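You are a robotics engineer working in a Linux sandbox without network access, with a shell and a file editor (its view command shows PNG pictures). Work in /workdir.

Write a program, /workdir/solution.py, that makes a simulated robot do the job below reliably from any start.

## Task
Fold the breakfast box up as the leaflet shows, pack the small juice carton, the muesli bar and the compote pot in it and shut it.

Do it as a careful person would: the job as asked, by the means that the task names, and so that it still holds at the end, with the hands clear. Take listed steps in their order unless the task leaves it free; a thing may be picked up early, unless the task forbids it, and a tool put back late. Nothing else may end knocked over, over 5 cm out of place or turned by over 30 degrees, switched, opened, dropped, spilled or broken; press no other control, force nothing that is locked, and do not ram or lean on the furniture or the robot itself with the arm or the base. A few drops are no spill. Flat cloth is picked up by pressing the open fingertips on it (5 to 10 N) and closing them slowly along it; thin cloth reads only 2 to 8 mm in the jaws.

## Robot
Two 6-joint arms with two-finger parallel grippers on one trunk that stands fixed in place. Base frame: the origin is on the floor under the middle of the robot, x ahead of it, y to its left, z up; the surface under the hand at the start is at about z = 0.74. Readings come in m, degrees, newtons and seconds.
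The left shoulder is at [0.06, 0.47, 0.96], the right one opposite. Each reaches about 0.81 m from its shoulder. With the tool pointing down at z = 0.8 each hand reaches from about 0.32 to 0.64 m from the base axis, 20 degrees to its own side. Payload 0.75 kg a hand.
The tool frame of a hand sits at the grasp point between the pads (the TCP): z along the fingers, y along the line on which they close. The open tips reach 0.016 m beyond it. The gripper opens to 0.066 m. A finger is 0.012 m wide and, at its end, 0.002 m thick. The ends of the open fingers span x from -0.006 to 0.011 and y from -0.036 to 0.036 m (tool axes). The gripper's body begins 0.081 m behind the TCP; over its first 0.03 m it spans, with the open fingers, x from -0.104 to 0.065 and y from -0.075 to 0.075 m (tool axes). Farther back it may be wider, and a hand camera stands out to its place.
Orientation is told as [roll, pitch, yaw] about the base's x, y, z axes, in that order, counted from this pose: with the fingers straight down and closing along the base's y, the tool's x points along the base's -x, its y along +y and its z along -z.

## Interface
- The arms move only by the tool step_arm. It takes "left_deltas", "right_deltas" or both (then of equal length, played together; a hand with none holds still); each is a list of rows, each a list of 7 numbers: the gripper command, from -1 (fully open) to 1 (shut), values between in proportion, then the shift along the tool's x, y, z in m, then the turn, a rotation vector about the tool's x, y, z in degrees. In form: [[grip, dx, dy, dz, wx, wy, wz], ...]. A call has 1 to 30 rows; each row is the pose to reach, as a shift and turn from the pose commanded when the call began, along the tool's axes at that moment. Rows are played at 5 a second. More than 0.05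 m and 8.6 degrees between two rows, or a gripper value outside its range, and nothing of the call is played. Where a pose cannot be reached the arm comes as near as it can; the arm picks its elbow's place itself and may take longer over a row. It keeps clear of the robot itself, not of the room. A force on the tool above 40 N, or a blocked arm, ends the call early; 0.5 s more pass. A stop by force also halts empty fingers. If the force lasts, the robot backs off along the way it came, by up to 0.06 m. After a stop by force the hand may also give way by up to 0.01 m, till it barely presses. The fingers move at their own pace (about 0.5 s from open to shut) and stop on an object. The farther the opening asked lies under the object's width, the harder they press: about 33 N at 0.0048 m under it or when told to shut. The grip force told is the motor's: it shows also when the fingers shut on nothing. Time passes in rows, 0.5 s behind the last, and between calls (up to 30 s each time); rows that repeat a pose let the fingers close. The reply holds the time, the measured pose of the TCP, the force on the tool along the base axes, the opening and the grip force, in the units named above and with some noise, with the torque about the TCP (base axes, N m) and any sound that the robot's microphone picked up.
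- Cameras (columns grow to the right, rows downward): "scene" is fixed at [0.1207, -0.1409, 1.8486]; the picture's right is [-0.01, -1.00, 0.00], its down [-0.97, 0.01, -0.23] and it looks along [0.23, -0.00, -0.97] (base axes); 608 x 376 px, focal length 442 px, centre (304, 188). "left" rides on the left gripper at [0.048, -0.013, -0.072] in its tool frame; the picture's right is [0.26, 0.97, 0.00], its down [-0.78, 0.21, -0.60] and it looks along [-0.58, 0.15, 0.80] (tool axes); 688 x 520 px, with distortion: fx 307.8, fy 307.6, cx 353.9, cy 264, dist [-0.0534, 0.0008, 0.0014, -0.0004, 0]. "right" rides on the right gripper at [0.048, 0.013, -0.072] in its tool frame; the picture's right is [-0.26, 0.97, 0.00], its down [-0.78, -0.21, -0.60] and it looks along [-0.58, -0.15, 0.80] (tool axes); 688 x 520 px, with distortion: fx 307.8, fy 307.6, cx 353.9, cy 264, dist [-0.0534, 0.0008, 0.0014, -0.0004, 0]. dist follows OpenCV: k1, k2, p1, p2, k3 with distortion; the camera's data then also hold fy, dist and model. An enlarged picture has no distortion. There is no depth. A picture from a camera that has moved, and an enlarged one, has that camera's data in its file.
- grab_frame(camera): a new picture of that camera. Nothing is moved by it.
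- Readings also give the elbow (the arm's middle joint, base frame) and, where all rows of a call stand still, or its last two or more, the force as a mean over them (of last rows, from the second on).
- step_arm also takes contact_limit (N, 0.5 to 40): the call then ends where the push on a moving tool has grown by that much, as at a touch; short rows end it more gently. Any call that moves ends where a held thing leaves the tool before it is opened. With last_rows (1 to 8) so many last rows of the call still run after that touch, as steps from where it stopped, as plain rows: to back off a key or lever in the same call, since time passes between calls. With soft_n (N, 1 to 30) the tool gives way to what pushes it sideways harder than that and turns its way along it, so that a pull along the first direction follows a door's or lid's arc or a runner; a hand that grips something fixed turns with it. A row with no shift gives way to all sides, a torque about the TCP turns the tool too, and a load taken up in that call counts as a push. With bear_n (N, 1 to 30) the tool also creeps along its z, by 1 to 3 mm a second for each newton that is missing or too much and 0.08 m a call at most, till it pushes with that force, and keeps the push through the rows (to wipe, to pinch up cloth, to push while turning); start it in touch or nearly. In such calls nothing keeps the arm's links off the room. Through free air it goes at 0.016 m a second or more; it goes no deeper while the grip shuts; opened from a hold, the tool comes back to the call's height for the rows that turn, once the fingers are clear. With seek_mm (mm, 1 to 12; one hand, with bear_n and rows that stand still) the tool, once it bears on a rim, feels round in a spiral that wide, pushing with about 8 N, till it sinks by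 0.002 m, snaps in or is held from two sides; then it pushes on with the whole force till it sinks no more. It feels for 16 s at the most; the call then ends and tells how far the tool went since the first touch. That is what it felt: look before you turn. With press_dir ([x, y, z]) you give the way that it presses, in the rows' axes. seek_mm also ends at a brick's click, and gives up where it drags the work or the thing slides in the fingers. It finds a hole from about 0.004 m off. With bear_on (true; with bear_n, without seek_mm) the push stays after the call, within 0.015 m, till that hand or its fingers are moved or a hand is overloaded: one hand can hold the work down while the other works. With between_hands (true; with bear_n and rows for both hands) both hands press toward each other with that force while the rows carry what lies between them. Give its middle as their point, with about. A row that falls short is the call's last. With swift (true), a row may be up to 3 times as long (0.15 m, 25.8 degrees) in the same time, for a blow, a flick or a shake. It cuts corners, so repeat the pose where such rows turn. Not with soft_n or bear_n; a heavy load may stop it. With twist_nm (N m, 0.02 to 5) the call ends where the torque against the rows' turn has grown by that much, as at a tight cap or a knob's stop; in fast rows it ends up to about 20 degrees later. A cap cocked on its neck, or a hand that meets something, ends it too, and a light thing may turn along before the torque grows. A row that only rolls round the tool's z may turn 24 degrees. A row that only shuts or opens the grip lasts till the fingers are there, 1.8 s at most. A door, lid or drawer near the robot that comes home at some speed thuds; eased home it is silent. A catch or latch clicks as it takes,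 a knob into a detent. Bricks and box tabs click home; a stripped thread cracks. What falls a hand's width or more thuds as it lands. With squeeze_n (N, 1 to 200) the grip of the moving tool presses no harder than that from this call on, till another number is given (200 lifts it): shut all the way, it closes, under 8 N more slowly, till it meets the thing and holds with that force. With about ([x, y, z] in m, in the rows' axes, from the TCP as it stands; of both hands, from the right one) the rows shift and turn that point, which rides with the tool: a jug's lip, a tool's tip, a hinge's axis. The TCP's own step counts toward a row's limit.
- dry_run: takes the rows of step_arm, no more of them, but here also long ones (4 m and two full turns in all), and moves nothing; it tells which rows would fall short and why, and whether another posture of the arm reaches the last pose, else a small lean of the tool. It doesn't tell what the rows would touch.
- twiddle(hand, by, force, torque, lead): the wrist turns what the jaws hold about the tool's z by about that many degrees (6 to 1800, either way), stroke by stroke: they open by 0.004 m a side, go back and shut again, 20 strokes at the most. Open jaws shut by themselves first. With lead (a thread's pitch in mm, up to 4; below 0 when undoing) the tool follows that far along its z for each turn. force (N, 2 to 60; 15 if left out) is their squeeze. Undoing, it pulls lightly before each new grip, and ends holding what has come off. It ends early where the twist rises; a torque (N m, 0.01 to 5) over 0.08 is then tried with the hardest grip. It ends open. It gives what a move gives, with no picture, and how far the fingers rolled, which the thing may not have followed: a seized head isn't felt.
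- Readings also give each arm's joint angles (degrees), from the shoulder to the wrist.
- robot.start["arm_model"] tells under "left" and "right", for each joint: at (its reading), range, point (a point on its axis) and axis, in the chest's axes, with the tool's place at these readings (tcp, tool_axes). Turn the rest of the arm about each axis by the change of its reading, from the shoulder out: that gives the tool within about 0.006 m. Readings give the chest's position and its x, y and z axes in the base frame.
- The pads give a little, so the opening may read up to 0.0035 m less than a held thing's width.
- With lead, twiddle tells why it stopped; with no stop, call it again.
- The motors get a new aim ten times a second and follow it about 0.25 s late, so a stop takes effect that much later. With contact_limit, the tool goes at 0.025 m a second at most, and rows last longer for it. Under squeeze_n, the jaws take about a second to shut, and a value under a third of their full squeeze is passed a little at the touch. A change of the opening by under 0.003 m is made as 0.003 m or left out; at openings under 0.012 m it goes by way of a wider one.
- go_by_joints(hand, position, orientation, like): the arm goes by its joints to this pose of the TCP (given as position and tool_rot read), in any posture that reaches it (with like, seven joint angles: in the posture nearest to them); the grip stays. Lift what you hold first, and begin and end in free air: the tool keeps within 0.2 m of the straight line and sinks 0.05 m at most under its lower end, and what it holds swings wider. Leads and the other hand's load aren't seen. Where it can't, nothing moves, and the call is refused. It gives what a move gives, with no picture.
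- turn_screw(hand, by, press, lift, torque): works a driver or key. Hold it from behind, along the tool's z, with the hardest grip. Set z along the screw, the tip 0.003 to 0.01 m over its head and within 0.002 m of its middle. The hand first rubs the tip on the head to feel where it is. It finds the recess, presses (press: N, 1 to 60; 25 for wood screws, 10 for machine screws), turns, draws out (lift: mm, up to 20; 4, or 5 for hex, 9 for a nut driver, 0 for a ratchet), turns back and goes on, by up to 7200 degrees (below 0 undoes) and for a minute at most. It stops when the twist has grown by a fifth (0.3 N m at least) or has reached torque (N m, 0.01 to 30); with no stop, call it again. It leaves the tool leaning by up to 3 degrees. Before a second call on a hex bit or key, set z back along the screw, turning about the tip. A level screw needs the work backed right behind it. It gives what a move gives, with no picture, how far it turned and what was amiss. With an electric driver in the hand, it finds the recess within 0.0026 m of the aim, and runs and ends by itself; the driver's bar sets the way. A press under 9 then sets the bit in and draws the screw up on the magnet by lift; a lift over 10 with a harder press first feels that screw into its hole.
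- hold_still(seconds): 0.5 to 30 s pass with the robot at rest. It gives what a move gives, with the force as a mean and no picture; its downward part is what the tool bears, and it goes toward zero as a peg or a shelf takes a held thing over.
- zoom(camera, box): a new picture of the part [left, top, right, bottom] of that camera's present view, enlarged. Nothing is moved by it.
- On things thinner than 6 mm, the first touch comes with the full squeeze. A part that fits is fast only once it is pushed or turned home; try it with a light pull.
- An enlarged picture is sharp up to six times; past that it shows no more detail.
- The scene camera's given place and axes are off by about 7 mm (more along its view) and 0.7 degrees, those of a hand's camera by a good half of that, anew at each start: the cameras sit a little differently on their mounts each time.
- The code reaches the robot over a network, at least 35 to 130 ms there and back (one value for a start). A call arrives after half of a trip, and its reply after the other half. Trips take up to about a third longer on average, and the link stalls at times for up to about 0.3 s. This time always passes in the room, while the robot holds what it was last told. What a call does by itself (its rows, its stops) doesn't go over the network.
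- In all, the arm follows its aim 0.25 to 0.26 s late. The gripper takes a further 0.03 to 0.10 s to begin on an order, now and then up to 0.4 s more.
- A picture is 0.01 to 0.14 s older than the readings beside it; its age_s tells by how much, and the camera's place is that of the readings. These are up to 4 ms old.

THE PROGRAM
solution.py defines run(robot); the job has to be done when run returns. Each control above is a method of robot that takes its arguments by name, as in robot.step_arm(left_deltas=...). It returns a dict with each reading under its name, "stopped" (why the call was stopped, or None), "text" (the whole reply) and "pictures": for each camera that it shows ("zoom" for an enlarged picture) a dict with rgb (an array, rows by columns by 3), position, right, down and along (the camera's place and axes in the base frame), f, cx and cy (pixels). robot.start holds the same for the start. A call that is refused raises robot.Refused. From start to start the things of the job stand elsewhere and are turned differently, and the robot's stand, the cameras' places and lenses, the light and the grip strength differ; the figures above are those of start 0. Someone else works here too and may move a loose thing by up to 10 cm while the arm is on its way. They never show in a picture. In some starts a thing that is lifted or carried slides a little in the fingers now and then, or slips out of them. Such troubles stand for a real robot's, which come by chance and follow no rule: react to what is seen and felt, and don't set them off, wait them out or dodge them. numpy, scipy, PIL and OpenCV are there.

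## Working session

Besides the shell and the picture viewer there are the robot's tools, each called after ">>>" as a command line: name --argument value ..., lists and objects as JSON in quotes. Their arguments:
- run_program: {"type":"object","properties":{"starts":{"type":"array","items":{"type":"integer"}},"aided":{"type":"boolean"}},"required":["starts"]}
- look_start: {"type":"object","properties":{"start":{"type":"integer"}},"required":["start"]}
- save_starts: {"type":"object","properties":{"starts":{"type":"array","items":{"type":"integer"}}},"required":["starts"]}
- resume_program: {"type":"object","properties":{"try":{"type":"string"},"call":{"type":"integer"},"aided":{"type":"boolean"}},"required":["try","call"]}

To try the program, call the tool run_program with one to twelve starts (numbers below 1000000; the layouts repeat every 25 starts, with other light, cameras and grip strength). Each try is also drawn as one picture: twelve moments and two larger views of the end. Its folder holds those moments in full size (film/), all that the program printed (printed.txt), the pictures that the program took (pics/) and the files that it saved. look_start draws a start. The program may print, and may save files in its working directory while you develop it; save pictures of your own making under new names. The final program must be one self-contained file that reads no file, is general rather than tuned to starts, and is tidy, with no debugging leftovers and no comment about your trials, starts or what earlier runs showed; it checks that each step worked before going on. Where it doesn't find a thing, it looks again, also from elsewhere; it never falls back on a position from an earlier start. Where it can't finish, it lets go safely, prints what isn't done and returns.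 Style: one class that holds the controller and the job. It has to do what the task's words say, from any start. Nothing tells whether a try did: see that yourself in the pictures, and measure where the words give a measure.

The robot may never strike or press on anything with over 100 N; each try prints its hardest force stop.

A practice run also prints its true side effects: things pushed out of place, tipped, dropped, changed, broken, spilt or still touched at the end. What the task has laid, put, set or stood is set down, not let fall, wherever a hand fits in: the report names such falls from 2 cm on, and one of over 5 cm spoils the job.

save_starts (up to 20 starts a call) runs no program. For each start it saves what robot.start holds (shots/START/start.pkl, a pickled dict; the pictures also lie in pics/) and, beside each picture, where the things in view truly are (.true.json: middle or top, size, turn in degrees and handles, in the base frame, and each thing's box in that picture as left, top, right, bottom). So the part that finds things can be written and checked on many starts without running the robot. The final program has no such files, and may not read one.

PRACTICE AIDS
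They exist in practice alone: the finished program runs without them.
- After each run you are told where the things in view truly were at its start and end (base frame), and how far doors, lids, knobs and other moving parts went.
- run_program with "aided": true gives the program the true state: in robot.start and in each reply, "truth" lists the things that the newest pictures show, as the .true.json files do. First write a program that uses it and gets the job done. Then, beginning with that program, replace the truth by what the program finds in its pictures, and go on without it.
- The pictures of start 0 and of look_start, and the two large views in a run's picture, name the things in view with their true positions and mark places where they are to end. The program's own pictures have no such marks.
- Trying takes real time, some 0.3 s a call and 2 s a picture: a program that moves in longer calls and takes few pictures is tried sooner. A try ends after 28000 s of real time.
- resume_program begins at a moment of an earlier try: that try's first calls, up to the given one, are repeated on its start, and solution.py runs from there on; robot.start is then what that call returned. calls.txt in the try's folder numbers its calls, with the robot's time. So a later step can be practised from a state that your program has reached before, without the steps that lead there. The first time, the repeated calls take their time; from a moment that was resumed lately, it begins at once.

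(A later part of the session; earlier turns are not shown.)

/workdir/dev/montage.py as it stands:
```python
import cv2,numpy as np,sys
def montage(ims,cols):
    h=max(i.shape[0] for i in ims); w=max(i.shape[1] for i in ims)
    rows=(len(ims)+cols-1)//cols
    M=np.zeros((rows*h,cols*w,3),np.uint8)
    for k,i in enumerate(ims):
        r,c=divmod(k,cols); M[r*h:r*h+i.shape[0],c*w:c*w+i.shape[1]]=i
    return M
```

```bash
cd /workdir; cat dev/ctl.py
```

```text
import pickle, os
from vis import *
from scipy.optimize import least_squares
HANDS = ('left', 'right')
LAG = np.array([0.12, 0.73, 0.42, 0.19, 0.24, 0.16])
STIFF = np.array([86, 190, 190, 30, 80, 8.0])
TIP = np.array([0.003, 0.0, 0.016])
def sag(h, q):
    p, R, e, w = fk(h, q, True); S = shoulder(h); u = Rz(SIDE[h] * q[0])[:, 0]
    ms = [(0.8, (S + 2 * e) / 3), (0.35, (e + w) / 2), (0.4, 0.2 * e + 0.8 * w), (0.8, w + 0.088 * R[:, 2] - 0.017 * R[:, 0])]
    return np.array([0, 1.42 * sum(m * (c - S) @ u for m, c in ms), 1.2 * sum(m * (c - e) @ u for m, c in ms[1:]), 0, 0, 0])
def grip_for(w): return float(np.clip(1 - 2 * w / 0.066, -1, 1))

class Ctl:
    def __init__(s, robot):
        s.r = robot; s.last = robot.start; s.calls = 0
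        s.off = {h: np.zeros(6) for h in HANDS}; s.mount = {}; s.shots = []
        s.cmd = {}; s.goal = {}; s.dirn = {h: np.zeros(6) for h in HANDS}; s.grip = {h: -1.0 for h in HANDS}
        s.truth = {}
        for h in HANDS:
            if h + '_position' not in s.last: continue
            q = s.q_read(h); s.cmd[h] = fk(h, q - sag(h, q) * 0.5); s.goal[h] = q
            if h in robot.start.get('pictures', {}):
                p, R = fk(h, q); v = View(robot.start['pictures'][h]); s.mount[h] = (R.T @ (v.pos - p), R.T @ v.R)
        s.mount0 = dict(s.mount)
    def call(s, name, **kw):
        r = getattr(s.r, name)(**kw); s.calls += 1
        if 'left_position' in r: s.last = r
        for t in r.get('truth', []): s.truth[t['name']] = t
        return r
    def save(s, tag):
        d = {k: v for k, v in s.__dict__.items() if k not in ('r', 'shots')}; d['last'] = {k: v for k, v in s.last.items() if k != 'pictures'}
        pickle.dump(d, open(f'{tag}.ck', 'wb')); print('CHECKPOINT', tag, 'call', s.calls)
    def load(s, path):
        import glob
        s.__dict__.update(pickle.load(open(glob.glob(f'/workdir/runs/{path}.ck')[0], 'rb')))
    def q_read(s, h):
        q = q6(s.last[h + '_joint angles']); r = ik(h, np.array(s.last[h + '_position']), rpy_to_R(s.last[h + '_tool_rot']), q)
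        return q if r is None or np.abs(r - q).max() > 0.5 else r
    def pose(s, h):
        q = s.q_read(h); p, R = fk(h, q + s.off[h]); return p + R @ TIP, R
    def aim(s, h):
        p, R = fk(h, s.goal[h] + s.off[h]); return p + R @ TIP, R
    def force(s, h): return np.array(s.last[h + '_wrist_force'])
    def solve(s, h, tip, R, near):
        q = ik(h, tip - R @ TIP, R, near + s.off[h])
        if q is None: raise RuntimeError(f'{h} out of reach {tip}')
        q = q - s.off[h]
        if (q < QLIM[:, 0]).any() or (q > QLIM[:, 1]).any(): raise RuntimeError(f'{h} joint limit {q}')
        return q
    def guard(s, h, tip, R, g):
        from geo import hand_parts
        for n, V in hand_parts((1 - g) * 0.033).items():
            P = (V - TIP) @ R.T + tip
            if n not in ('f+', 'f-') and P[:, 2].min() < 0.744: raise RuntimeError(f'{h} {n} hits table {P[:, 2].min():.3f} at {s.toB(tip).round()}')
            if ((P[:, 0] < 0.18) & (P[:, 2] < 0.85)).any(): raise RuntimeError(f'{h} {n} hits plate at {s.toB(tip).round()}')
    def line(s, h, tip, R=None, g=None, step=0.03, ang=7.0, n=None, start=None):
        p0, R0 = start[:2] if start else s.aim(h)
        tip = np.array(tip, float); R = R0 if R is None else R; w = logR(R0.T @ R)
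        n = n or max(1, int(np.ceil(max(np.linalg.norm(tip - p0) / step, np.linalg.norm(w) / ang))))
        g = (start[2] if start else s.grip[h]) if g is None else g
        return [(p0 + (tip - p0) * k / n, R0 @ rv(w * k / n), g) for k in range(1, n + 1)]
    def via(s, h, pts, **kw):
        path = []
        for w in pts: path += s.line(h, *w, start=path[-1] if path else None, **kw)
        return path
    def play(s, paths, push=None, way=None, **kw):
        n = max(len(v) for v in paths.values()); plan = {}
        for h, v in paths.items():
            q, d, out = s.goal[h], s.dirn[h], []; qm = s.q_read(h)
            for k, (tip, R, g) in enumerate(v + [v[-1]] * (n - len(v))):
                s.guard(h, tip, R, g); q1 = s.solve(h, tip, R, q); dq = q1 - (q if k or np.abs(qm - q).max() > 1.5 else qm)
                d = np.clip(np.where(dq * d < 0, 0, d) + dq / (0.5 * LAG + 0.05), -1, 1)
                q = q1; give = 0
                if push and h in push:
                    F = np.array(push[h], float); F = F if F.ndim == 1 else F[min(k, len(F) - 1)]
                    give = np.degrees(jac(h, q, TIP)[:3].T @ F / STIFF)
                if way and h in way:
                    u = np.array(way[h], float); u = u if u.ndim == 1 else u[min(k, len(u) - 1)]
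                    if u.any(): d = np.clip(np.degrees(np.linalg.solve(jac(h, q, TIP), np.r_[u / np.linalg.norm(u), 0, 0, 0])) * 0.005 / (0.5 * LAG + 0.05), -1, 1)
                out.append((fk(h, q - sag(h, q) + LAG * d + give), g, q, d))
            plan[h] = out
        # rows that are too long are halved
        k = 0
        while k < n:
            far = False
            for h, v in plan.items():
                a = v[k - 1][0] if k else s.cmd[h]; b = v[k][0]
                far |= np.linalg.norm(a[0] - b[0]) > 0.048 or np.linalg.norm(logR(a[1].T @ b[1])) > 8.4
            if far:
                for h, v in plan.items():
                    a = v[k - 1][0] if k else s.cmd[h]; b = v[k][0]
                    v.insert(k, (((a[0] + b[0]) / 2, a[1] @ rv(logR(a[1].T @ b[1]) / 2)),) + v[k][1:])
                n += 1
            else: k += 1
        for i in range(0, n, 30):
            a = {}
            for h, v in plan.items():
                p0, R0 = s.cmd[h]
                a[h + '_deltas'] = [[float(g)] + ((p - p0) @ R0).tolist() + logR(R0.T @ R).tolist() for (p, R), g, _, _ in v[i:i + 30]]
            r = s.call('step_arm', **a, **kw); why = r['stopped']
            for h, v in plan.items():
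                v = v[i:i + 30]
                if not why: s.cmd[h], s.grip[h], s.goal[h], s.dirn[h] = v[-1]; continue
                q = s.q_read(h); p, R = fk(h, q)
                row = min(int(why.split('row ')[1].split()[0].strip(':,')), len(v)) - 1 if 'row ' in why else len(v) - 1
                if 'on the row' in why:
                    pts = [s.cmd[h]] + [x[0] for x in v[:row + 1]]; best = None
                    for A, B in list(zip(pts[:-1], pts[1:]))[-1:]:
                        e = B[0] - A[0]; t = np.clip((p - A[0]) @ e / max(e @ e, 1e-12), 0, 1)
                        s.cmd[h] = (A[0] + t * e, A[1] @ rv(logR(A[1].T @ B[1]) * t))
                else: s.cmd[h] = (p, R)
                s.grip[h] = v[row][1]; s.goal[h] = q; s.dirn[h] = np.zeros(6)
            if why:
                if 'as much as was asked' not in why: print('STOPPED', why)
                for h in HANDS:
                    if h not in plan and 'now the measured' in why: s.cmd[h] = fk(h, s.q_read(h))
                return why
            if 'short' in r['text']: raise RuntimeError(str([l for l in r['text'].split('\n') if 'short' in l]))
    def move(s, h, tip, R=None, g=None, step=0.03, ang=7.0, hold=0, push=None, way=None, **kw):
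        path = s.line(h, tip, R, g, step, ang); return s.play({h: path + [path[-1]] * hold}, push=None if push is None else {h: push}, way=None if way is None else {h: way}, **kw)
    def sync(s, h):
        """Makes the commanded pose known."""
        p, R = s.cmd[h]; rpy = np.round(R_to_rpy(R), 3)
        s.call('go_by_joints', hand=h, position=p.tolist(), orientation=rpy.tolist(), like=s.last[h + '_joint angles']); s.cmd[h] = (p, rpy_to_R(rpy))
    def report(s, h, tag=''):
        p, R = s.pose(h); pc, Rc = s.aim(h)
        print(tag, h[0], 'tipB', np.round(s.toB(p), 1), 'err', np.round((p - pc) @ s.B * 1000, 1), 'rot', np.round(logR(R @ Rc.T), 1), 'F', np.round(s.force(h) @ s.B), 'w', s.last[h + '_width'])
    def W(s, x, y, z): return s.C + s.B @ np.array([x, y, z]) / 1000
    def toB(s, p): return (p - s.C) @ s.B * 1000
    def cam_pose(s, h, q, off=None, mount=None):
        p, R = fk(h, q + (s.off[h] if off is None else off)); pc, Rc = mount or s.mount[h]
        return p + R @ pc, R @ Rc
    def look(s, h):
        v = View(s.call('grab_frame', camera=h)['pictures'][h])
        if h != 'scene':
            v.q = s.q_read(h); v.hand = h; v.pos, v.R = s.cam_pose(h, v.q)
            v.mask = finger_mask(v, s.mount[h][1], s.mount[h][0], s.last[h + '_width'], grow=14)
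        return v
    def calib_shot(s, h):
        v = s.look(h); best = None
        for radii in ((12, 6, 3, 3), (40, 24, 12, 6, 3, 3), (70, 40, 24, 12, 6, 3, 3)):
            f = fit_flat(v, v.R.T @ s.B, v.R.T @ (s.C - v.pos), v.mask, radii)
            if f and (best is None or f['n'] > best['n']): best = f
            if f and f['n'] > 0.85 * f['seen']: break
        f = best
        if f and f['n'] > 60 and f['n'] > 0.65 * f['seen']: s.shots.append((h, v.q, f)); s.calib_fit()
        else: print('bad shot', h, f and (f['n'], f['seen']))
    def calib_fit(s, verbose=False):
        def parts(x):
            off = {h: x[12 * i:12 * i + 6] for i, h in enumerate(HANDS)}
            mount = {h: (s.mount0[h][0] + x[12 * i + 6:12 * i + 9] / 1000, rv(x[12 * i + 9:12 * i + 12]) @ s.mount0[h][1]) for i, h in enumerate(HANDS)}
            return off, mount, np.array([x[24], x[25], 740]) / 1000, Rz(x[26])
        Ls = [np.linalg.cholesky(np.linalg.inv(np.linalg.inv(f['H']) + np.diag([0.0004 ** 2] * 3 + [0.0015 ** 2] * 3))).T for _, _, f in s.shots]
        def resid(x):
            off, mount, C, B = parts(x); o = []
            for (h, q, f), L in zip(s.shots, Ls):
                pc, Rc = s.cam_pose(h, q, off[h], mount[h]); Rb, tb = Rc.T @ B, Rc.T @ (C - pc); D = Rb @ f['R'].T
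                o.append(L @ np.r_[D @ (f['c0'] - f['t']) + tb - f['c0'], np.radians(logR(D))])
            return np.r_[np.ravel(o), x[:24] / np.tile([1.2, 0.8, 0.8, 3, 1.5, 3, 4, 4, 4, 0.35, 0.35, 0.35], 2), (x[24:] - s.guess) / [15, 15, 2]]
        if not hasattr(s, 'x'): s.guess = np.r_[s.C[:2] * 1000, np.degrees(np.arctan2(s.B[1, 0], s.B[0, 0]))]; s.x = np.r_[np.zeros(24), s.guess]
        r = least_squares(resid, s.x, loss='soft_l1', f_scale=2); s.x = r.x; s.off, s.mount, s.C, s.B = parts(r.x)
        if verbose: print('calib', r.x.round(1), 'res', np.abs(r.fun[:-27]).reshape(-1, 6).max(1).round(1))
    def calibrate(s):
        park = {'left': [0.33, 0.36, 0.98], 'right': [0.33, -0.42, 0.98]}
        s.play({h: s.line(h, park[h], DOWN) for h in HANDS})
        for h in HANDS: s.sync(h)
        for h in HANDS:
            sd = SIDE[h]
            for x, y, z, roll, pitch, yaw in [(0.38, 0.14, 0.89, 10, 0, 0), (0.36, 0.16, 0.85, 40, -10, -20), (0.33, 0.08, 0.85, 25, -15, 30), (0.36, 0.10, 0.86, 5, 5, 90), (0.40, 0.02, 0.85, 40, -15, 70), (0.42, 0.1, 0.84, 20, 10, 0)]:
                s.move(h, [x, s.C[1] - sd * y, z], Rx(sd * roll) @ Ry(pitch) @ Rz(sd * yaw) @ DOWN, hold=1); s.calib_shot(h)
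            s.move(h, park[h], DOWN)
        s.calib_fit(True)
    def ang(s):
        return {n[14:].replace('left ', 'L').replace('right ', 'R'): round(t["now"], 1) for n, t in s.truth.items() if 'now' in t and abs(t['now']) > 0.5}
    def peek(s, tag, cams=('scene',)):
        s.truth = {}
        for c in cams: s.call('grab_frame', camera=c)
        t = s.truth.get('breakfast box')
        print(tag, s.ang(), t and (np.round(s.toB(np.array(t['centre']))).tolist(), t['yaw'], t['tilt']))
```

```bash
cd /workdir; cat dev/ops.py
```

```text
from ctl import *
from geo import tool, clear, render
from montage import montage
Z = np.array([0, 0, 1.0]); OTHER = {'left': 'right', 'right': 'left'}
SHORT = {'front wall': 'front', 'back wall': 'back', 'lid': 'lid', 'tuck flap': 'tuck'}
for a, b in (('left', 'L'), ('right', 'R')):
    SHORT.update({f'{a} front ear': b + 'fear', f'{a} back ear': b + 'bear', f'{a} lid wing': b + 'wing', f'{a} outer wall': b + 'out', f'{a} wall top': b + 'top', f'{a} inner wall': b + 'in'})
class Ops(Ctl):
    known = {}; only = ()
    def call(s, name, **kw):
        r = super().call(name, **kw)
        if not s.known: s.known = {}; s.frames = []
        for t in r.get('truth', []):
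            if 'now' in t: s.known[SHORT[t['name'][14:]]] = t['now']
        for l in r.get('text', '').split('\n'):
            if not l.startswith(('left_', 'right_', 'time', 'chest', 'stopped', 'left joints', 'right joints', 'taken')) and l and l not in s.__dict__.setdefault('said', []): s.said.append(l); print('SAID', l[:150])
        return r
    def A(s): return ' '.join(f'{k} {v:.0f}' for k, v in sorted(s.known.items()) if abs(v) > 1.5 and (not s.only or any(o in k for o in s.only)))
    def see(s):
        """Truth of all parts."""
        s.truth = {k: v for k, v in s.truth.items() if k == 'breakfast box'}
        c = s.call('grab_frame', camera='scene')['pictures']['scene']; s.scene = c
        for h in HANDS:
            if sum('now' in t for t in s.truth.values()) < 15: s.call('grab_frame', camera=h)
        for P in ((0, 200, 100), (160, 0, 30), (-160, 0, 30)):
            if sum('now' in t for t in s.truth.values()) < 15:
                r = zoom_at(s.r, c, 'scene', s.W(*P), 60); s.calls += 1
                for t in r['truth']:
                    s.truth[t['name']] = t
                    if 'now' in t: s.known[SHORT[t['name'][14:]]] = t['now']
    def focus(s, h):
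        r = s.call('grab_frame', camera=h)
        print('focus', *[SHORT[t['name'][14:]] for t in r['truth'] if 'now' in t])
    def locate(s):
        s.see(); F = panel_frames(s.known); a, b = [], []
        t = s.truth['breakfast box']; C = np.r_[t['centre'][:2], 0.74]; yaw = t['yaw']
        for n, t in s.truth.items():
            if 'now' in t:
                k = SHORT[n[14:]]; R, p = F[k]; V = PANELS[k][3]; a.append((R @ ((V.min(0) + V.max(0)) / 2) + p)[:2]); b.append(t['centre'][:2])
        a, b = np.array(a), np.array(b)
        f = lambda x: np.r_[(a @ Rz(x[2])[:2, :2].T + x[:2] - b).ravel() / 0.001, (x[:2] - C[:2]) / 0.0004, (x[2] - yaw) / 0.4]
        x = least_squares(f, np.r_[C[:2], yaw], loss='soft_l1').x; s.C = np.r_[x[:2], 0.74]; s.B = Rz(x[2])
        print('box', x.round(4), 'tilt', s.truth['breakfast box']['tilt'], s.A())
    def snap(s, tag, hands=HANDS, az=-35, el=25):
        H = {h: s.pose(h) + (s.last[h + '_width'],) for h in HANDS}
        print(tag, *[f"{h[0]}{s.toB(H[h][0]).round().astype(int)}F{(s.force(h) @ s.B).round().astype(int)}" for h in hands], s.A())
        s.frames.append(render(s.C, s.B, s.known, H, az=az, el=el, text=str(tag), size=(330, 270), scale=640)); cv2.imwrite('/workdir/dev/a.png', montage(s.frames[-12:], 4))
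    def save(s, tag):
        f, s.frames = s.frames, []; super().save(tag); s.frames = f
    def P(s, h, X, Y, z): return s.W(SIDE[h] * X, Y, z)
    def V(s, h, X, Y, z): return s.B @ [SIDE[h] * X, Y, z]
    def T(s, h, az, pitch, roll=0): return tool(h, s.B, az, pitch, roll)
    def path(s, h, pts, **kw):
        """pts: (X, Y, z[, az, pitch, roll[, opening mm]]) in the hand's own half of the box frame."""
        return s.via(h, [(s.P(h, *w[:3]), s.T(h, *w[3:6]) if len(w) > 3 else None, grip_for(w[6] / 1000) if len(w) > 6 else None) for w in pts], **kw)
    def go(s, h, *pts, step=0.03, ang=7.0, hold=0, push=None, way=None, **kw):
        p = s.path(h, pts, step=step, ang=ang)
        return s.play({h: p + p[-1:] * hold}, push=None if push is None else {h: push}, way=None if way is None else {h: way}, **kw)
    def arc(s, h, tip, R, g=None, height=0.87):
        """Up, over by the joints, and down."""
        p0, R0 = s.aim(h); g = s.grip[h] if g is None else g
        path = s.line(h, np.r_[p0[:2], height]) if p0[2] < height - 0.002 else []
        a = s.solve(h, *(path[-1][:2] if path else (p0, R0)), s.goal[h]); top = np.r_[tip[:2], max(height, tip[2])]
        b = ik(h, top - R @ TIP, R)
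        if b is None: raise RuntimeError(f'{h} out of reach {top}')
        b = b - s.off[h]; n = int(np.abs((b - a) / [4, 4, 5, 6, 6, 7]).max()) + 1
        for k in range(1, n + 1):
            p, Rk = fk(h, a + (b - a) * k / n + s.off[h]); p = p + Rk @ TIP; p[2] = max(p[2], height); path.append((p, Rk, g))
        if top[2] > tip[2]: path += s.line(h, tip, R, g, start=path[-1])
        return path
    def swing(s, h, tip, R, g=None, over=0.0):
        p0, R0 = s.aim(h); g = s.grip[h] if g is None else g
        path = s.line(h, np.r_[p0[:2], max(p0[2], 0.79)]); home = ik(h, np.array([0.33, -0.38 * SIDE[h], 1.02 - L3]), DOWN)[:3]
        a = s.solve(h, *path[-1][:2], s.goal[h]); b = ik(h, tip + Z * over - R @ TIP, R) - s.off[h]
        qs = [a, np.r_[home, a[3:]], np.r_[home, b[3:]], b]
        for a, b in zip(qs[:-1], qs[1:]):
            n = int(np.abs((b - a) / [4, 4, 5, 7, 7, 8]).max()) + 1
            for k in range(1, n + 1):
                p, Rk = fk(h, a + (b - a) * k / n + s.off[h]); path.append((p + Rk @ TIP, Rk, g))
        return path + s.line(h, tip, R, g, start=path[-1])
    def play(s, paths, **kw):
        bad = {}
        for h, v in paths.items():
            for tip, R, g in v[::-3]:
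                for k, d in clear(s.C, s.B, s.known, {h: (tip, R, round((1 - g) * 3.3) / 100)}, 6).items():
                    if k[2] != 'f' and '|' in k and 'leaf' not in k and d < 1: bad[k] = min(d, bad.get(k, 99))
        if bad: print('CLOSE', bad, s.toB(tip).round())
        return super().play(paths, **kw)
    def fly(s, h, X, Y, z, az, pitch, roll=0, w=None, height=0.87):
        return s.play({h: s.arc(h, s.P(h, X, Y, z), s.T(h, az, pitch, roll), None if w is None else grip_for(w / 1000), height)})
    def press(s, h, X, Y, force=14):
        s.go(h, (X, Y, 8), step=0.015); s.go(h, (X, Y, 2), push=[0, 0, -force], way=-Z)
    def rise(s, h, dz=0.03): s.move(h, s.pose(h)[0] + [0, 0, dz], step=0.015)
    def flick(s, h, X, Y, L, top=36, turn=0.5):
        n = s.V(h, 1, 0, 0); ax = np.cross(n, Z); R0 = s.T(h, 0, 90, -90); c = n @ R0 * -0.002; S, D, N = 9, 4, 5
        P = lambda x, y, z, R=R0: s.P(h, x, y, z) - R @ c
        def tip(): p, R = s.pose(h); return s.toB(p + R @ c) * [SIDE[h], 1, 1]
        s.move(h, P(X + 6, Y, 7), R0, g=1, step=0.015)
        s.move(h, P(X + 5, Y, 1), push=[0, 0, -3], way=-Z); t0 = tip(); z0 = t0[2]
        s.play({h: [(P(X - 2, Y, z0), R0, 1)] * 2}, push={h: [-S / 2 * n - D * Z, -S * n - D * Z]}, way={h: -n}); t1 = tip(); x1, y1 = t1[:2]
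        path, F = [], []
        for th in np.linspace(0, top, 7):
            t = np.radians(th); R = rv(turn * th * ax) @ R0
            path.append((P(x1 - L * (1 - np.cos(t)), y1, z0 + L * np.sin(t), R), R, 1)); F.append(-N * (n * np.cos(t) + Z * np.sin(t)) - (2 * Z if th == 0 else 0))
        s.play({h: path}, push={h: F}, way={h: [-n, [0, 0, 0]]}); a = s.A(); t2 = tip()
        s.move(h, P(X + 14, Y, t2[2] + 4), R0); print('flick', t0.round(1), t1.round(1), t2.round(1), a, '->', s.A())
    def carry(s, h, name, to, yaw_to):
        t = s.truth[name]; c = np.array(t['centre']); best = None
        for yaw in ([t['yaw'], t['yaw'] + 180] if 'pot' not in name else np.arange(0, 360, 10)):
            for tilt in (0, -15, 15, -30, 30, -40, 40):
                R = Rz(yaw) @ Ry(tilt) @ DOWN; q = ik(h, c + [0, 0, 0.06], R)
                if q is None or q[2] < 25 or abs(q[5]) > 140: continue
                cost = abs(tilt) + abs(q[5]) * 0.1 + abs(q[3]) * 0.2
                if best is None or cost < best[0]: best = (cost, R, yaw, tilt)
        _, R, yaw, tilt = best; z = 0.749 if 'bar' not in name else 0.745
        tip = np.r_[c[:2], z] + R[:, 2] * [1, 1, 0] * 0.012
        s.play({h: s.arc(h, tip + [0, 0, 0.05], R, -1)}); s.move(h, tip, step=0.015); s.move(h, tip, g=1, hold=4, squeeze_n=8)
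        print('grip', name, tilt, s.last[h + '_width'], s.last[h + '_grasp_force'])
        R2 = min((Rz(yaw_to + k) @ Ry(tilt) @ DOWN for k in (0, 180)), key=lambda R: abs(ik(h, np.r_[to, z], R)[5]))
        tip2 = np.r_[to, z] + R2[:, 2] * [1, 1, 0] * 0.012
        s.play({h: s.arc(h, tip2 + [0, 0, 0.015], R2, height=0.83)}); s.move(h, tip2, step=0.008); s.move(h, tip2, g=-1, hold=2); s.rise(h, 0.08)
    def drag(s, h, X, Y, C, yaw, pitch=75):
        """Both open tips press on the blank and take it to (C, yaw)."""
        s.fly(h, X, Y, 30, 0, pitch, 0, 66); s.press(h, X, Y); p0, R0 = s.pose(h); R0 = s.aim(h)[1]
        y0 = np.degrees(np.arctan2(s.B[1, 0], s.B[0, 0])); d = (yaw - y0 + 180) % 360 - 180; C = np.r_[C, 0.74]
        n = int(max(np.linalg.norm(C - s.C) / 0.012, abs(d) / 4)) + 1; Rm = s.pose(h)[1]
        path = [(s.C + (C - s.C) * k / n + Rz(d * k / n) @ (p0 - s.C), Rz(d * k / n) @ R0, -1) for k in range(1, n + 1)]
        u = path[-1][0] - path[-2][0] if n > 1 else path[0][0] - p0; u /= np.linalg.norm(u)
        s.play({h: path}, push={h: 4 * u - 11 * Z}); p, R, _ = path[-1]; pa, Ra = p, R
        for _ in range(3):
            e = (p - s.pose(h)[0]) * [1, 1, 0]; w = logR(Rz(d) @ Rm @ s.pose(h)[1].T)[2]; print('drag err', (e * 1000).round(1), round(w, 1))
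            if np.linalg.norm(e) < 0.003 and abs(w) < 1: break
            pa = pa + e; Ra = Rz(w) @ Ra; s.move(h, pa, Ra, push=4 * u - 11 * Z)
        s.move(h, s.pose(h)[0], R, push=-3 * Z, way=Z)
        s.rise(h); s.C, s.B = C, Rz(yaw)
    def on_panel(s, h, name, ang, X, Y, beta, flip=1, dz=0):
        """Tool in the panel's plane, coming from the own side's +X turned by beta toward +Y."""
        sd = SIDE[h]; Rp, tp = panel_frames(ang)[name]; b = np.radians(beta)
        d = np.array([sd * np.cos(b), np.sin(b), 0]); x = flip * np.array([-sd * np.sin(b), np.cos(b), 0])
        return s.C + s.B @ (Rp @ np.array([sd * X, Y, dz]) / 1000 + tp), s.B @ Rp @ np.c_[x, np.cross(-d, x), -d]
    def pry(s, h, edge, n, top=32, F=13, Rv=None):
        ax = np.cross(n, Z); Rv = s.T(h, 0, 90, -90) if Rv is None else Rv
        R0 = rv(-2 * ax) @ Rv; mid = edge - n * 0.029; e = n @ Rv
        s.play({h: s.swing(h, mid + Z * 0.04 + n * 0.04, R0, -1)}); s.move(h, mid + Z * 0.015)
        s.move(h, mid + Z * 0.006); s.move(h, mid + Z * 0.0025, push=-F * Z, way=-Z); f0 = s.force(h)[2]
        s.move(h, mid + Z * 0.0025, g=grip_for(0.05), hold=2, push=-F * Z, way=-Z, squeeze_n=200); w = s.last[h + '_width']; gf = s.last[h + '_grasp_force']
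        p, R = s.pose(h); Bt = p - R @ e * (w / 2 + 0.001); path = []
        for th in np.arange(4, top + 1, 4):
            Q = rv(th * ax); tip = Bt + Q @ (p - Bt)
            try: s.solve(h, tip, Q @ R0, s.goal[h])
            except RuntimeError: break
            path.append((tip, Q @ R0, grip_for(0.05)))
        s.play({h: path}, push={h: -F * Z}); a = s.A(); w1 = s.last[h + '_width']; g1 = s.last[h + '_grasp_force']
        s.move(h, s.aim(h)[0], g=-1, hold=1); s.move(h, s.pose(h)[0] + n * 0.004 + Z * 0.03)
        print('pry', f0, w, gf, 'to', len(path) * 4, w1, g1, a, '->', s.A())
    def pt(s, h, name, ang, X, Y, dz=0):
        Rp, tp = panel_frames(ang)[name]; return s.C + s.B @ (Rp @ np.array([SIDE[h] * X, Y, dz]) / 1000 + tp)
    def low(s, R, w=0.0):
        """How far the fingertips' lowest corner lies under the TIP."""
        return 0.0057 * abs(R[2, 0]) + (w / 2 + 0.002) * abs(R[2, 1])
    def hold(s, h, X, Y, az=30, pitch=60, roll=0, force=15, height=0.83):
        R = s.T(h, az, pitch, roll); p = s.P(h, X, Y, 2.5) + Z * s.low(R)
        s.play({h: s.swing(h, p + Z * 0.03, R, 1, 0.02)}); s.move(h, p + Z * 0.006, step=0.015); s.move(h, p, push=-force * Z, way=-Z)
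    def state(s, tag, hands=HANDS):
        t = s.truth['breakfast box']; print('off', s.toB(np.array(t['centre'])).round().astype(int), round(t['yaw'] - np.degrees(np.arctan2(s.B[1, 0], s.B[0, 0]))), t['tilt'], end=' | '); s.snap(tag, hands)
    def wall(s, wall, to, yaw):
        h, g = 'right', 'left'; sy = 1 if wall == 'back' else -1; ear = 'Rbear' if sy > 0 else 'Rfear'
        def at(w, e, be, Y=93): return s.on_panel(h, ear, {wall: w, ear: e}, 132, sy * Y, sy * be, sy)
        p, R = at(0, 42, 8); N = s.V(h, -0.67, 0, 0.74)
        s.play({h: s.swing(h, s.P(h, 168, sy * 90, 5) + N * 0.012, R, grip_for(0.024), 0.02)})
        s.hold(g, 0, 0, 0, 60, 0) if sy > 0 else s.hold(g, 0, -5, 10, 62, 90)
        s.play({h: s.via(h, [(s.P(h, 148, sy * 90, 5) + N * 0.012,), (p + N * 0.012,)], step=0.01)}); s.move(h, p, g=1, hold=3, squeeze_n=10)
        s.play({h: s.via(h, [at(*k) for k in ((15, 40, 16), (30, 35, 25), (45, 28, 33), (60, 22, 40), (80, 14, 43))], step=0.01, ang=5)}); s.state('80', [h])
        s.move(h, s.aim(h)[0], g=1, hold=1, squeeze_n=200)
        s.move(g, s.pose(g)[0] + Z * 0.01); s.go(g, (40, -5, 70), (200, -5, 110))
        s.C, s.B = np.r_[to, 0.74], Rz(yaw); s.move(h, *at(80, 14, 43), step=0.015)
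        arc = [(95, 5, 43), (110, -3, 43), (125, -11, 43), (138, -18, 43), (148, -24, 43)]
        s.play({h: s.via(h, [at(*k) for k in arc], step=0.01, ang=5)}); s.state('148', [h])
        def by(w, dz):
            R = s.T(g, -sy * 25, 55); n = s.pt(g, wall, {wall: w}, 80, sy * 101, -1000) - s.pt(g, wall, {wall: w}, 80, sy * 101)
            return s.pt(g, wall, {wall: w}, 80, sy * 101, dz) + n * (0.0057 * abs(n @ R[:, 0]) + 0.002 * abs(n @ R[:, 1])), R
        p, R = by(145, -20); s.play({g: s.swing(g, p + s.V(g, 0.1, 0, 0.02), R)}); s.move(g, p); s.move(g, *by(145, -1), step=0.01)
        s.play({g: s.line(g, *by(154, -1), n=2) + [by(154, -1) + (1,)] * 5, h: s.line(h, *at(156, -33, 43), n=2)}, push={g: -20 * Z}, way={g: -Z}); s.state('pressed')
        s.play({g: s.via(g, [by(146, -1), by(146, -20)], step=0.01), h: s.line(h, *at(148, -24, 43), n=2)}); s.state('off')
        s.go(g, (200, -10, 70))
        s.play({h: s.via(h, [at(*k) for k in ((135, -17, 43), (120, -12, 43, 91), (105, -10, 43, 89), (91, -10, 43, 87))], step=0.01, ang=5)}); s.state('88', [h])
        p, R = s.aim(h); s.move(h, p, g=grip_for(0.024), hold=2); s.move(h, p - R[:, 2] * 0.05); s.move(h, p - R[:, 2] * 0.05 + s.V(h, 0.05, 0, 0.02))
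    def grab_front(s, h, X=40, pitch=62):
        w = s.known['front']; R = s.T(h, 0, pitch, 0); y0 = -58.5 - 42 * np.cos(np.radians(w))
        s.play({h: s.swing(h, s.P(h, X + 20, y0, 75), R, grip_for(0.04), 0.05)})
        s.go(h, (X, y0, 33), step=0.015); s.move(h, s.P(h, X, -58.5, 33), g=1, hold=3, squeeze_n=200); s.move(h, s.P(h, X, -58.5, 32.5), push=-6 * Z, way=-Z)
    def let_go(s, h, w=0.04, back=0.055):
        p, R = s.pose(h); R = s.aim(h)[1]; s.move(h, p, g=grip_for(w), hold=2); s.move(h, p - R[:, 2] * back)
    def ear(s, h, sy, top=165, wait=1.5):
        wall = 'back' if sy > 0 else 'front'; k = h[0].upper() + wall[0] + 'ear'; w0 = s.known[wall]
        def at(e, c=None, back=False):
            az = np.interp(e, [55, 90, 125, 160], [0, 5, 12, 22] if sy > 0 else [0, 0, 0, -6]); c = c or np.interp(e, [45, 160], [42, 32])
            w = 90 if sy < 0 else 67 if back else np.interp(e, [0, 40, 90, 150], [w0, 88, 86, 67])
            p = s.pt(h, k, {wall: w, k: e}, 103.5 + c, sy * 86, -3); p[2] = max(p[2], 0.767)
            return p, s.T(h, az, 41, 0), 1
        s.play({h: s.swing(h, *at(-18, 85)) if sy > 0 else s.line(h, *at(-18, 85))}); s.focus(h)
        s.play({h: s.via(h, [at(e) for e in np.linspace(-22, top, 13)], step=0.012)}); s.call('hold_still', seconds=wait); s.state('swept', [h])
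        s.play({h: s.via(h, [at(e, None, 1) for e in (145, 130, 115, 100, 85, 70)] + [at(30, 75, 1)], step=0.012)}); s.state('back', [h])
    def erect(s, h, R):
        s.play({h: s.via(h, [(s.P(h, 200, 20, 125), R, 1), (s.P(h, 185, 135, 120),), (s.P(h, 120, 135, 120),)])})
        s.play({h: s.via(h, [(s.P(h, 120, 55, 125),)], step=0.015)}); s.state('pushed', [h]); s.play({h: s.via(h, [(s.P(h, 120, 95, 125),)], step=0.005)})
        s.go(h, (185, 95, 125), (200, 0, 125)); s.state('erect', [h])
    def raise_side(s, h):
        s.play({h: s.via(h, [s.fork(h, *w) for w in ((262, -20, 40, 42, 0), (240, -20, 6, 42, 0))])}); s.move(h, *s.fork(h, 236, -20, 5, 42, 0)); s.move(h, *s.fork(h, 213, -20, 5, 42, 0), step=0.01); s.state('under', [h])
        s.play({h: s.via(h, [s.fork(h, *w) for w in ((200, -20, 32, 42, 0, 64), (182, -20, 55, 42, 0, 64), (155, -20, 74, 42, 3, 64), (120, -20, 84, 42, 6, 64), (92, -20, 80, 42, 10, 64), (86, -20, 70, 42, 10, 64))], step=0.01)})
    def fork(s, h, X, Y, z, pitch=42, lean=8, gap=40):
        """The outer (lower) fingertip at (X, Y, z)."""
        R = s.T(h, 0, pitch, -90); R = R @ Ry(lean * np.sign((R @ Ry(5))[:, 2] @ s.B[:, 1])); e = R[:, 1] * np.sign(R[:, 1] @ s.V(h, 1, 0, -1))
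        return s.P(h, X, Y, z) - e * gap / 2000, R, grip_for(gap / 1000)
    def iron(s, h):
        s.move(h, *s.fork(h, 90, -20, 66, 42, 10), step=0.01); s.state('over', [h])
        for k in range(2, 8):
            s.move(h, *s.fork(h, 87 - k, -20, 59 - 1.4 * k, 42, 10), step=0.004, push=s.V(h, -1, 0, -4))
            if s.force(h)[2] > 16: break
        s.state(('iron', k), [h]); s.move(h, *s.fork(h, 90, -20, 68, 42, 10), step=0.01)
    def roll_side(s, h):
        k = h[0].upper()
        s.play({h: s.via(h, [s.fork(h, *w) for w in ((110, -20, 72, 42, 8, 10), (185, -20, 66, 42, 8, 10), (180, -20, 38, 42, 8, 36), (140, -22, 38, 42, 8, 36), (125, -22, 45, 42, 8, 36), (107, -24, 49, 42, 8, 36))], step=0.012)}); s.state('upright', [h])
        for w in ((107.5, -26, 47, 50, 11, 36), (108, -28, 44, 66, 14, 35), (108, -26, 41, 78, 16, 32), (108, -22, 36, 90, 18, 28), (108, -14, 21, 90, 21, 22)):
            s.move(h, *s.fork(h, *w), step=0.012, ang=3)
        for _ in range(2):
            p, R, _ = s.fork(h, 106.5, -12, 21, 90, 21, 6)
            s.move(h, p, R, g=1, hold=4, squeeze_n=200); print(s.last[h + '_width']); s.state('squeezed', [h])
            for sq, dz in ((14, 5), (7, 9), (3, 13)):
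                s.move(h, p - Z * dz / 1000, R, g=1, step=0.002, squeeze_n=sq, push=-0.7 * sq * Z, way=-Z); print(s.last[h + '_width'], s.last[h + '_grasp_force']); s.state('down', [h])
            s.move(h, *s.fork(h, 112, -12, 16, 90, 21, 30), hold=2); s.state('open', [h])
            if sum(s.known[k + n] for n in ('out', 'top', 'in')) > 267.5: return True
    def lid_y(s, z):
        a = s.known; return 58.5 + 58 * np.cos(np.radians(a['back'])) + (z - 59) / np.tan(np.radians(a['back'] + a['lid']))
    def by_lid(s, h, lid, X, u, d, gap, pitch=28, lean=1.0):
        """The front fingertip d in front of the lid, u from its hinge."""
        Q = rv(lid * s.B[:, 0]); R = rv(lid * lean * s.B[:, 0]) @ s.T(h, 0, pitch, 0); e = R[:, 1] * np.sign(R[:, 1] @ Q @ s.B[:, 1])
        return s.W(0, 58.5, 59) + Q @ s.V(h, X, -d, u) / 1000 + e * gap / 2000, R, grip_for(gap / 1000)
    def grab_lid(s, h):
        y = s.lid_y(100); s.play({h: s.swing(h, s.P(h, 175, y, 140), s.T(h, 0, 28, 0), grip_for(0.05))})
        s.go(h, (72, y, 104), step=0.015); s.move(h, s.P(h, 72, 58.5, 104), g=1, hold=3, squeeze_n=200)
    def turn_lid(s, h, *angles): s.play({h: s.via(h, [s.by_lid(h, l, 72, 45, 0, 0) for l in angles], step=0.01)})
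    def tuck(s, h, lid, top=104):
        def at(e, c=42): return s.by_lid(h, lid, 40, 114.6 + c * np.cos(np.radians(e)), c * np.sin(np.radians(e)), 0, 45, np.interp(e, [0, 50], [0.8, 0]))
        p, R, g = at(-35); s.play({h: s.swing(h, p + s.V(h, 0.1, 0, 0.02), R, 1)}); s.focus(h)
        s.play({h: s.via(h, [at(e) for e in np.linspace(-35, top - 8, 10)], step=0.012)}); s.state('tuck', [h])
        s.play({h: s.via(h, [at(e) for e in (80, 60, 40, 20)], step=0.008)}); s.move(h, s.aim(h)[0] + s.V(h, 0.15, 0, 0)); s.state('rest', [h])
    def wing_at(s, h, lid, e, c=38, gap=66): return s.by_lid(h, lid, 98 + c * np.cos(np.radians(e)), 59, c * np.sin(np.radians(e)), gap)
    def wing(s, h, lid, first=()):
        p = s.via(h, list(first) + [s.wing_at(h, lid, -15, 70)]); p += s.line(h, *s.wing_at(h, lid, -28), start=p[-1])
        p += [s.wing_at(h, lid, e, 38, min(66, 170 - e)) for e in np.linspace(-12, 130, 9)] + [s.wing_at(h, lid, *w) for w in ((145, 36, 26), (160, 35, 14), (176, 34, 0))]
        s.play({h: p}, squeeze_n=200); s.state('wing', [h])
    def wing_off(s, h, lid):
        return s.via(h, [s.by_lid(h, lid, X, 59, d, g) for X, d, g in ((68, 12, 14), (76, 24, 27), (112, 24, 27))], step=0.008) + [s.by_lid(h, lid, X, 59, 24, 27) for X in (135, 160, 185)]
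    def pin(s, h):
        s.go(h, (190, -35, 90, 10, 41, 0, 0), (88, -32, 72)); s.go(h, (88, -32, 60), step=0.006, push=-10 * Z, way=-Z); s.state('pin', [h])
    def pick(s, h, name, z):
        s.play({h: s.swing(h, np.array([0.36, -0.45 * SIDE[h], 0.9]), DOWN, -1)}); s.call('grab_frame', camera=h); t = s.truth[name]; print(t); c = np.array(t['centre'])
        R = min((Rz(y) @ DOWN for y in ([t['yaw'], t['yaw'] + 180] if 'pot' not in name else [0])), key=lambda R: abs(ik(h, c, R)[5]))
        tip = np.r_[c[:2], 0.74 + z / 1000]; s.move(h, tip + Z * 0.05, R); s.move(h, tip, step=0.015); s.move(h, tip, g=1, hold=6, squeeze_n=8); print('grip', s.last[h + '_width'], s.last[h + '_grasp_force'])
        s.move(h, tip + Z * 0.09); return s.last[h + '_width']
    def put(s, h, X, Y, z, az, tilt, w):
        R = rv(tilt * s.B[:, 0]) @ s.T(h, az, 90, 0); p = s.P(h, X, Y, z)
        s.play({h: s.via(h, [(s.P(h, 230, -30, z + 80), R), (s.P(h, X, -30, z + 80),), (s.P(h, X, Y * 0.7, z + 70),)])}); s.move(h, p + Z * 0.01, step=0.015); s.move(h, p, step=0.005); s.state('put', [h])
        s.move(h, p, g=grip_for(w + 0.01), hold=3); s.go(h, (X, Y * 0.8, z + 70), step=0.015); s.go(h, (X, -30, z + 80), (230, -30, z + 80))
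    def shut(s, h, g):
        Rh, Rg = s.T(h, 25, 48, 0), s.T(g, -25, 45, 0); l0 = s.known['lid']
        def on_lid(k, l, X, u, dz=-5): return s.pt(k, 'lid', dict(back=90, lid=l), X, 116.5 + u, dz)
        def on_tuck(l, t, c=38, dz=-4): return s.pt(h, 'tuck', dict(back=90, lid=l, tuck=t), 15, 231.1 + c, dz), Rh, 1
        Rb = rv(-20 * s.B[:, 0]) @ s.T(g, -12, 25, 0)
        s.play({h: s.via(h, [(s.P(h, 150, -75, 110), s.T(h, 22, 48, 0), 1), (s.P(h, 65, -75, 40),), (s.P(h, 60, -62, 36),)]), g: s.via(g, [(on_lid(g, l0 - 18, 190, 100), Rb, 1), (on_lid(g, l0 - 22, 60, 100),)])}); s.focus(h)
        s.play({g: s.via(g, [(on_lid(g, l, X, 100), R) for l, X, R in ((l0, 50, Rb), (l0 + 20, 20, Rb), (5, 5, Rg), (25, 5, Rg))], step=0.012)}); s.state('25')
        s.play({g: s.via(g, [(on_lid(g, l, 5, u),) for l, u in ((35, 92), (45, 80))], step=0.012)}); s.state('45')
        s.play({g: s.via(g, [(on_lid(g, l, 5, u),) for l, u in ((52, 70), (54, 55))], step=0.012)}); s.state('54'); s.locate()
        l, t = s.known['lid'], s.known['tuck']
        s.play({h: s.via(h, [(s.P(h, 125, -80, 50),), (s.P(h, 125, -100, 130),), on_tuck(l, t, 38, -20)])}); s.focus(h)
        s.play({h: s.via(h, [on_tuck(*w) for w in ((l, t + 5), (54, 85), (54, 100), (54, 112), (54, 122))], step=0.008)}); s.state('122')
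        s.move(h, *on_tuck(54, 122), push=s.V(h, 0, 4, 0)); s.state('122+')
        for l, t in ((62, 118), (68, 114), (74, 108)):
            s.play({h: s.line(h, *on_tuck(l, t, np.interp(l, [62, 68, 74], [38, 34, 24])), n=3), g: s.line(g, on_lid(g, l + 2, 5, 55), n=3)}, push={h: s.V(h, 0, 4, 0), g: -3 * Z}); s.state(l)
        s.move(h, s.pose(h)[0] + s.V(h, 0.005, -0.03, 0.008), step=0.005); s.state('let')
        s.play({g: s.via(g, [(on_lid(g, l, 5, 55),) for l in (80, 85, 89)], step=0.004)}, push={g: -3 * Z}); s.state('89')
        s.go(h, (0, -80, 100), (0, -40, 100, 10, 50, 0), (0, -42, 68)); s.go(h, (0, -42, 63), push=-8 * Z); s.state('press'); s.play({k: s.line(k, s.aim(k)[0] + 0.06 * Z) for k in HANDS}); s.call('hold_still', seconds=5); s.state('free')
```

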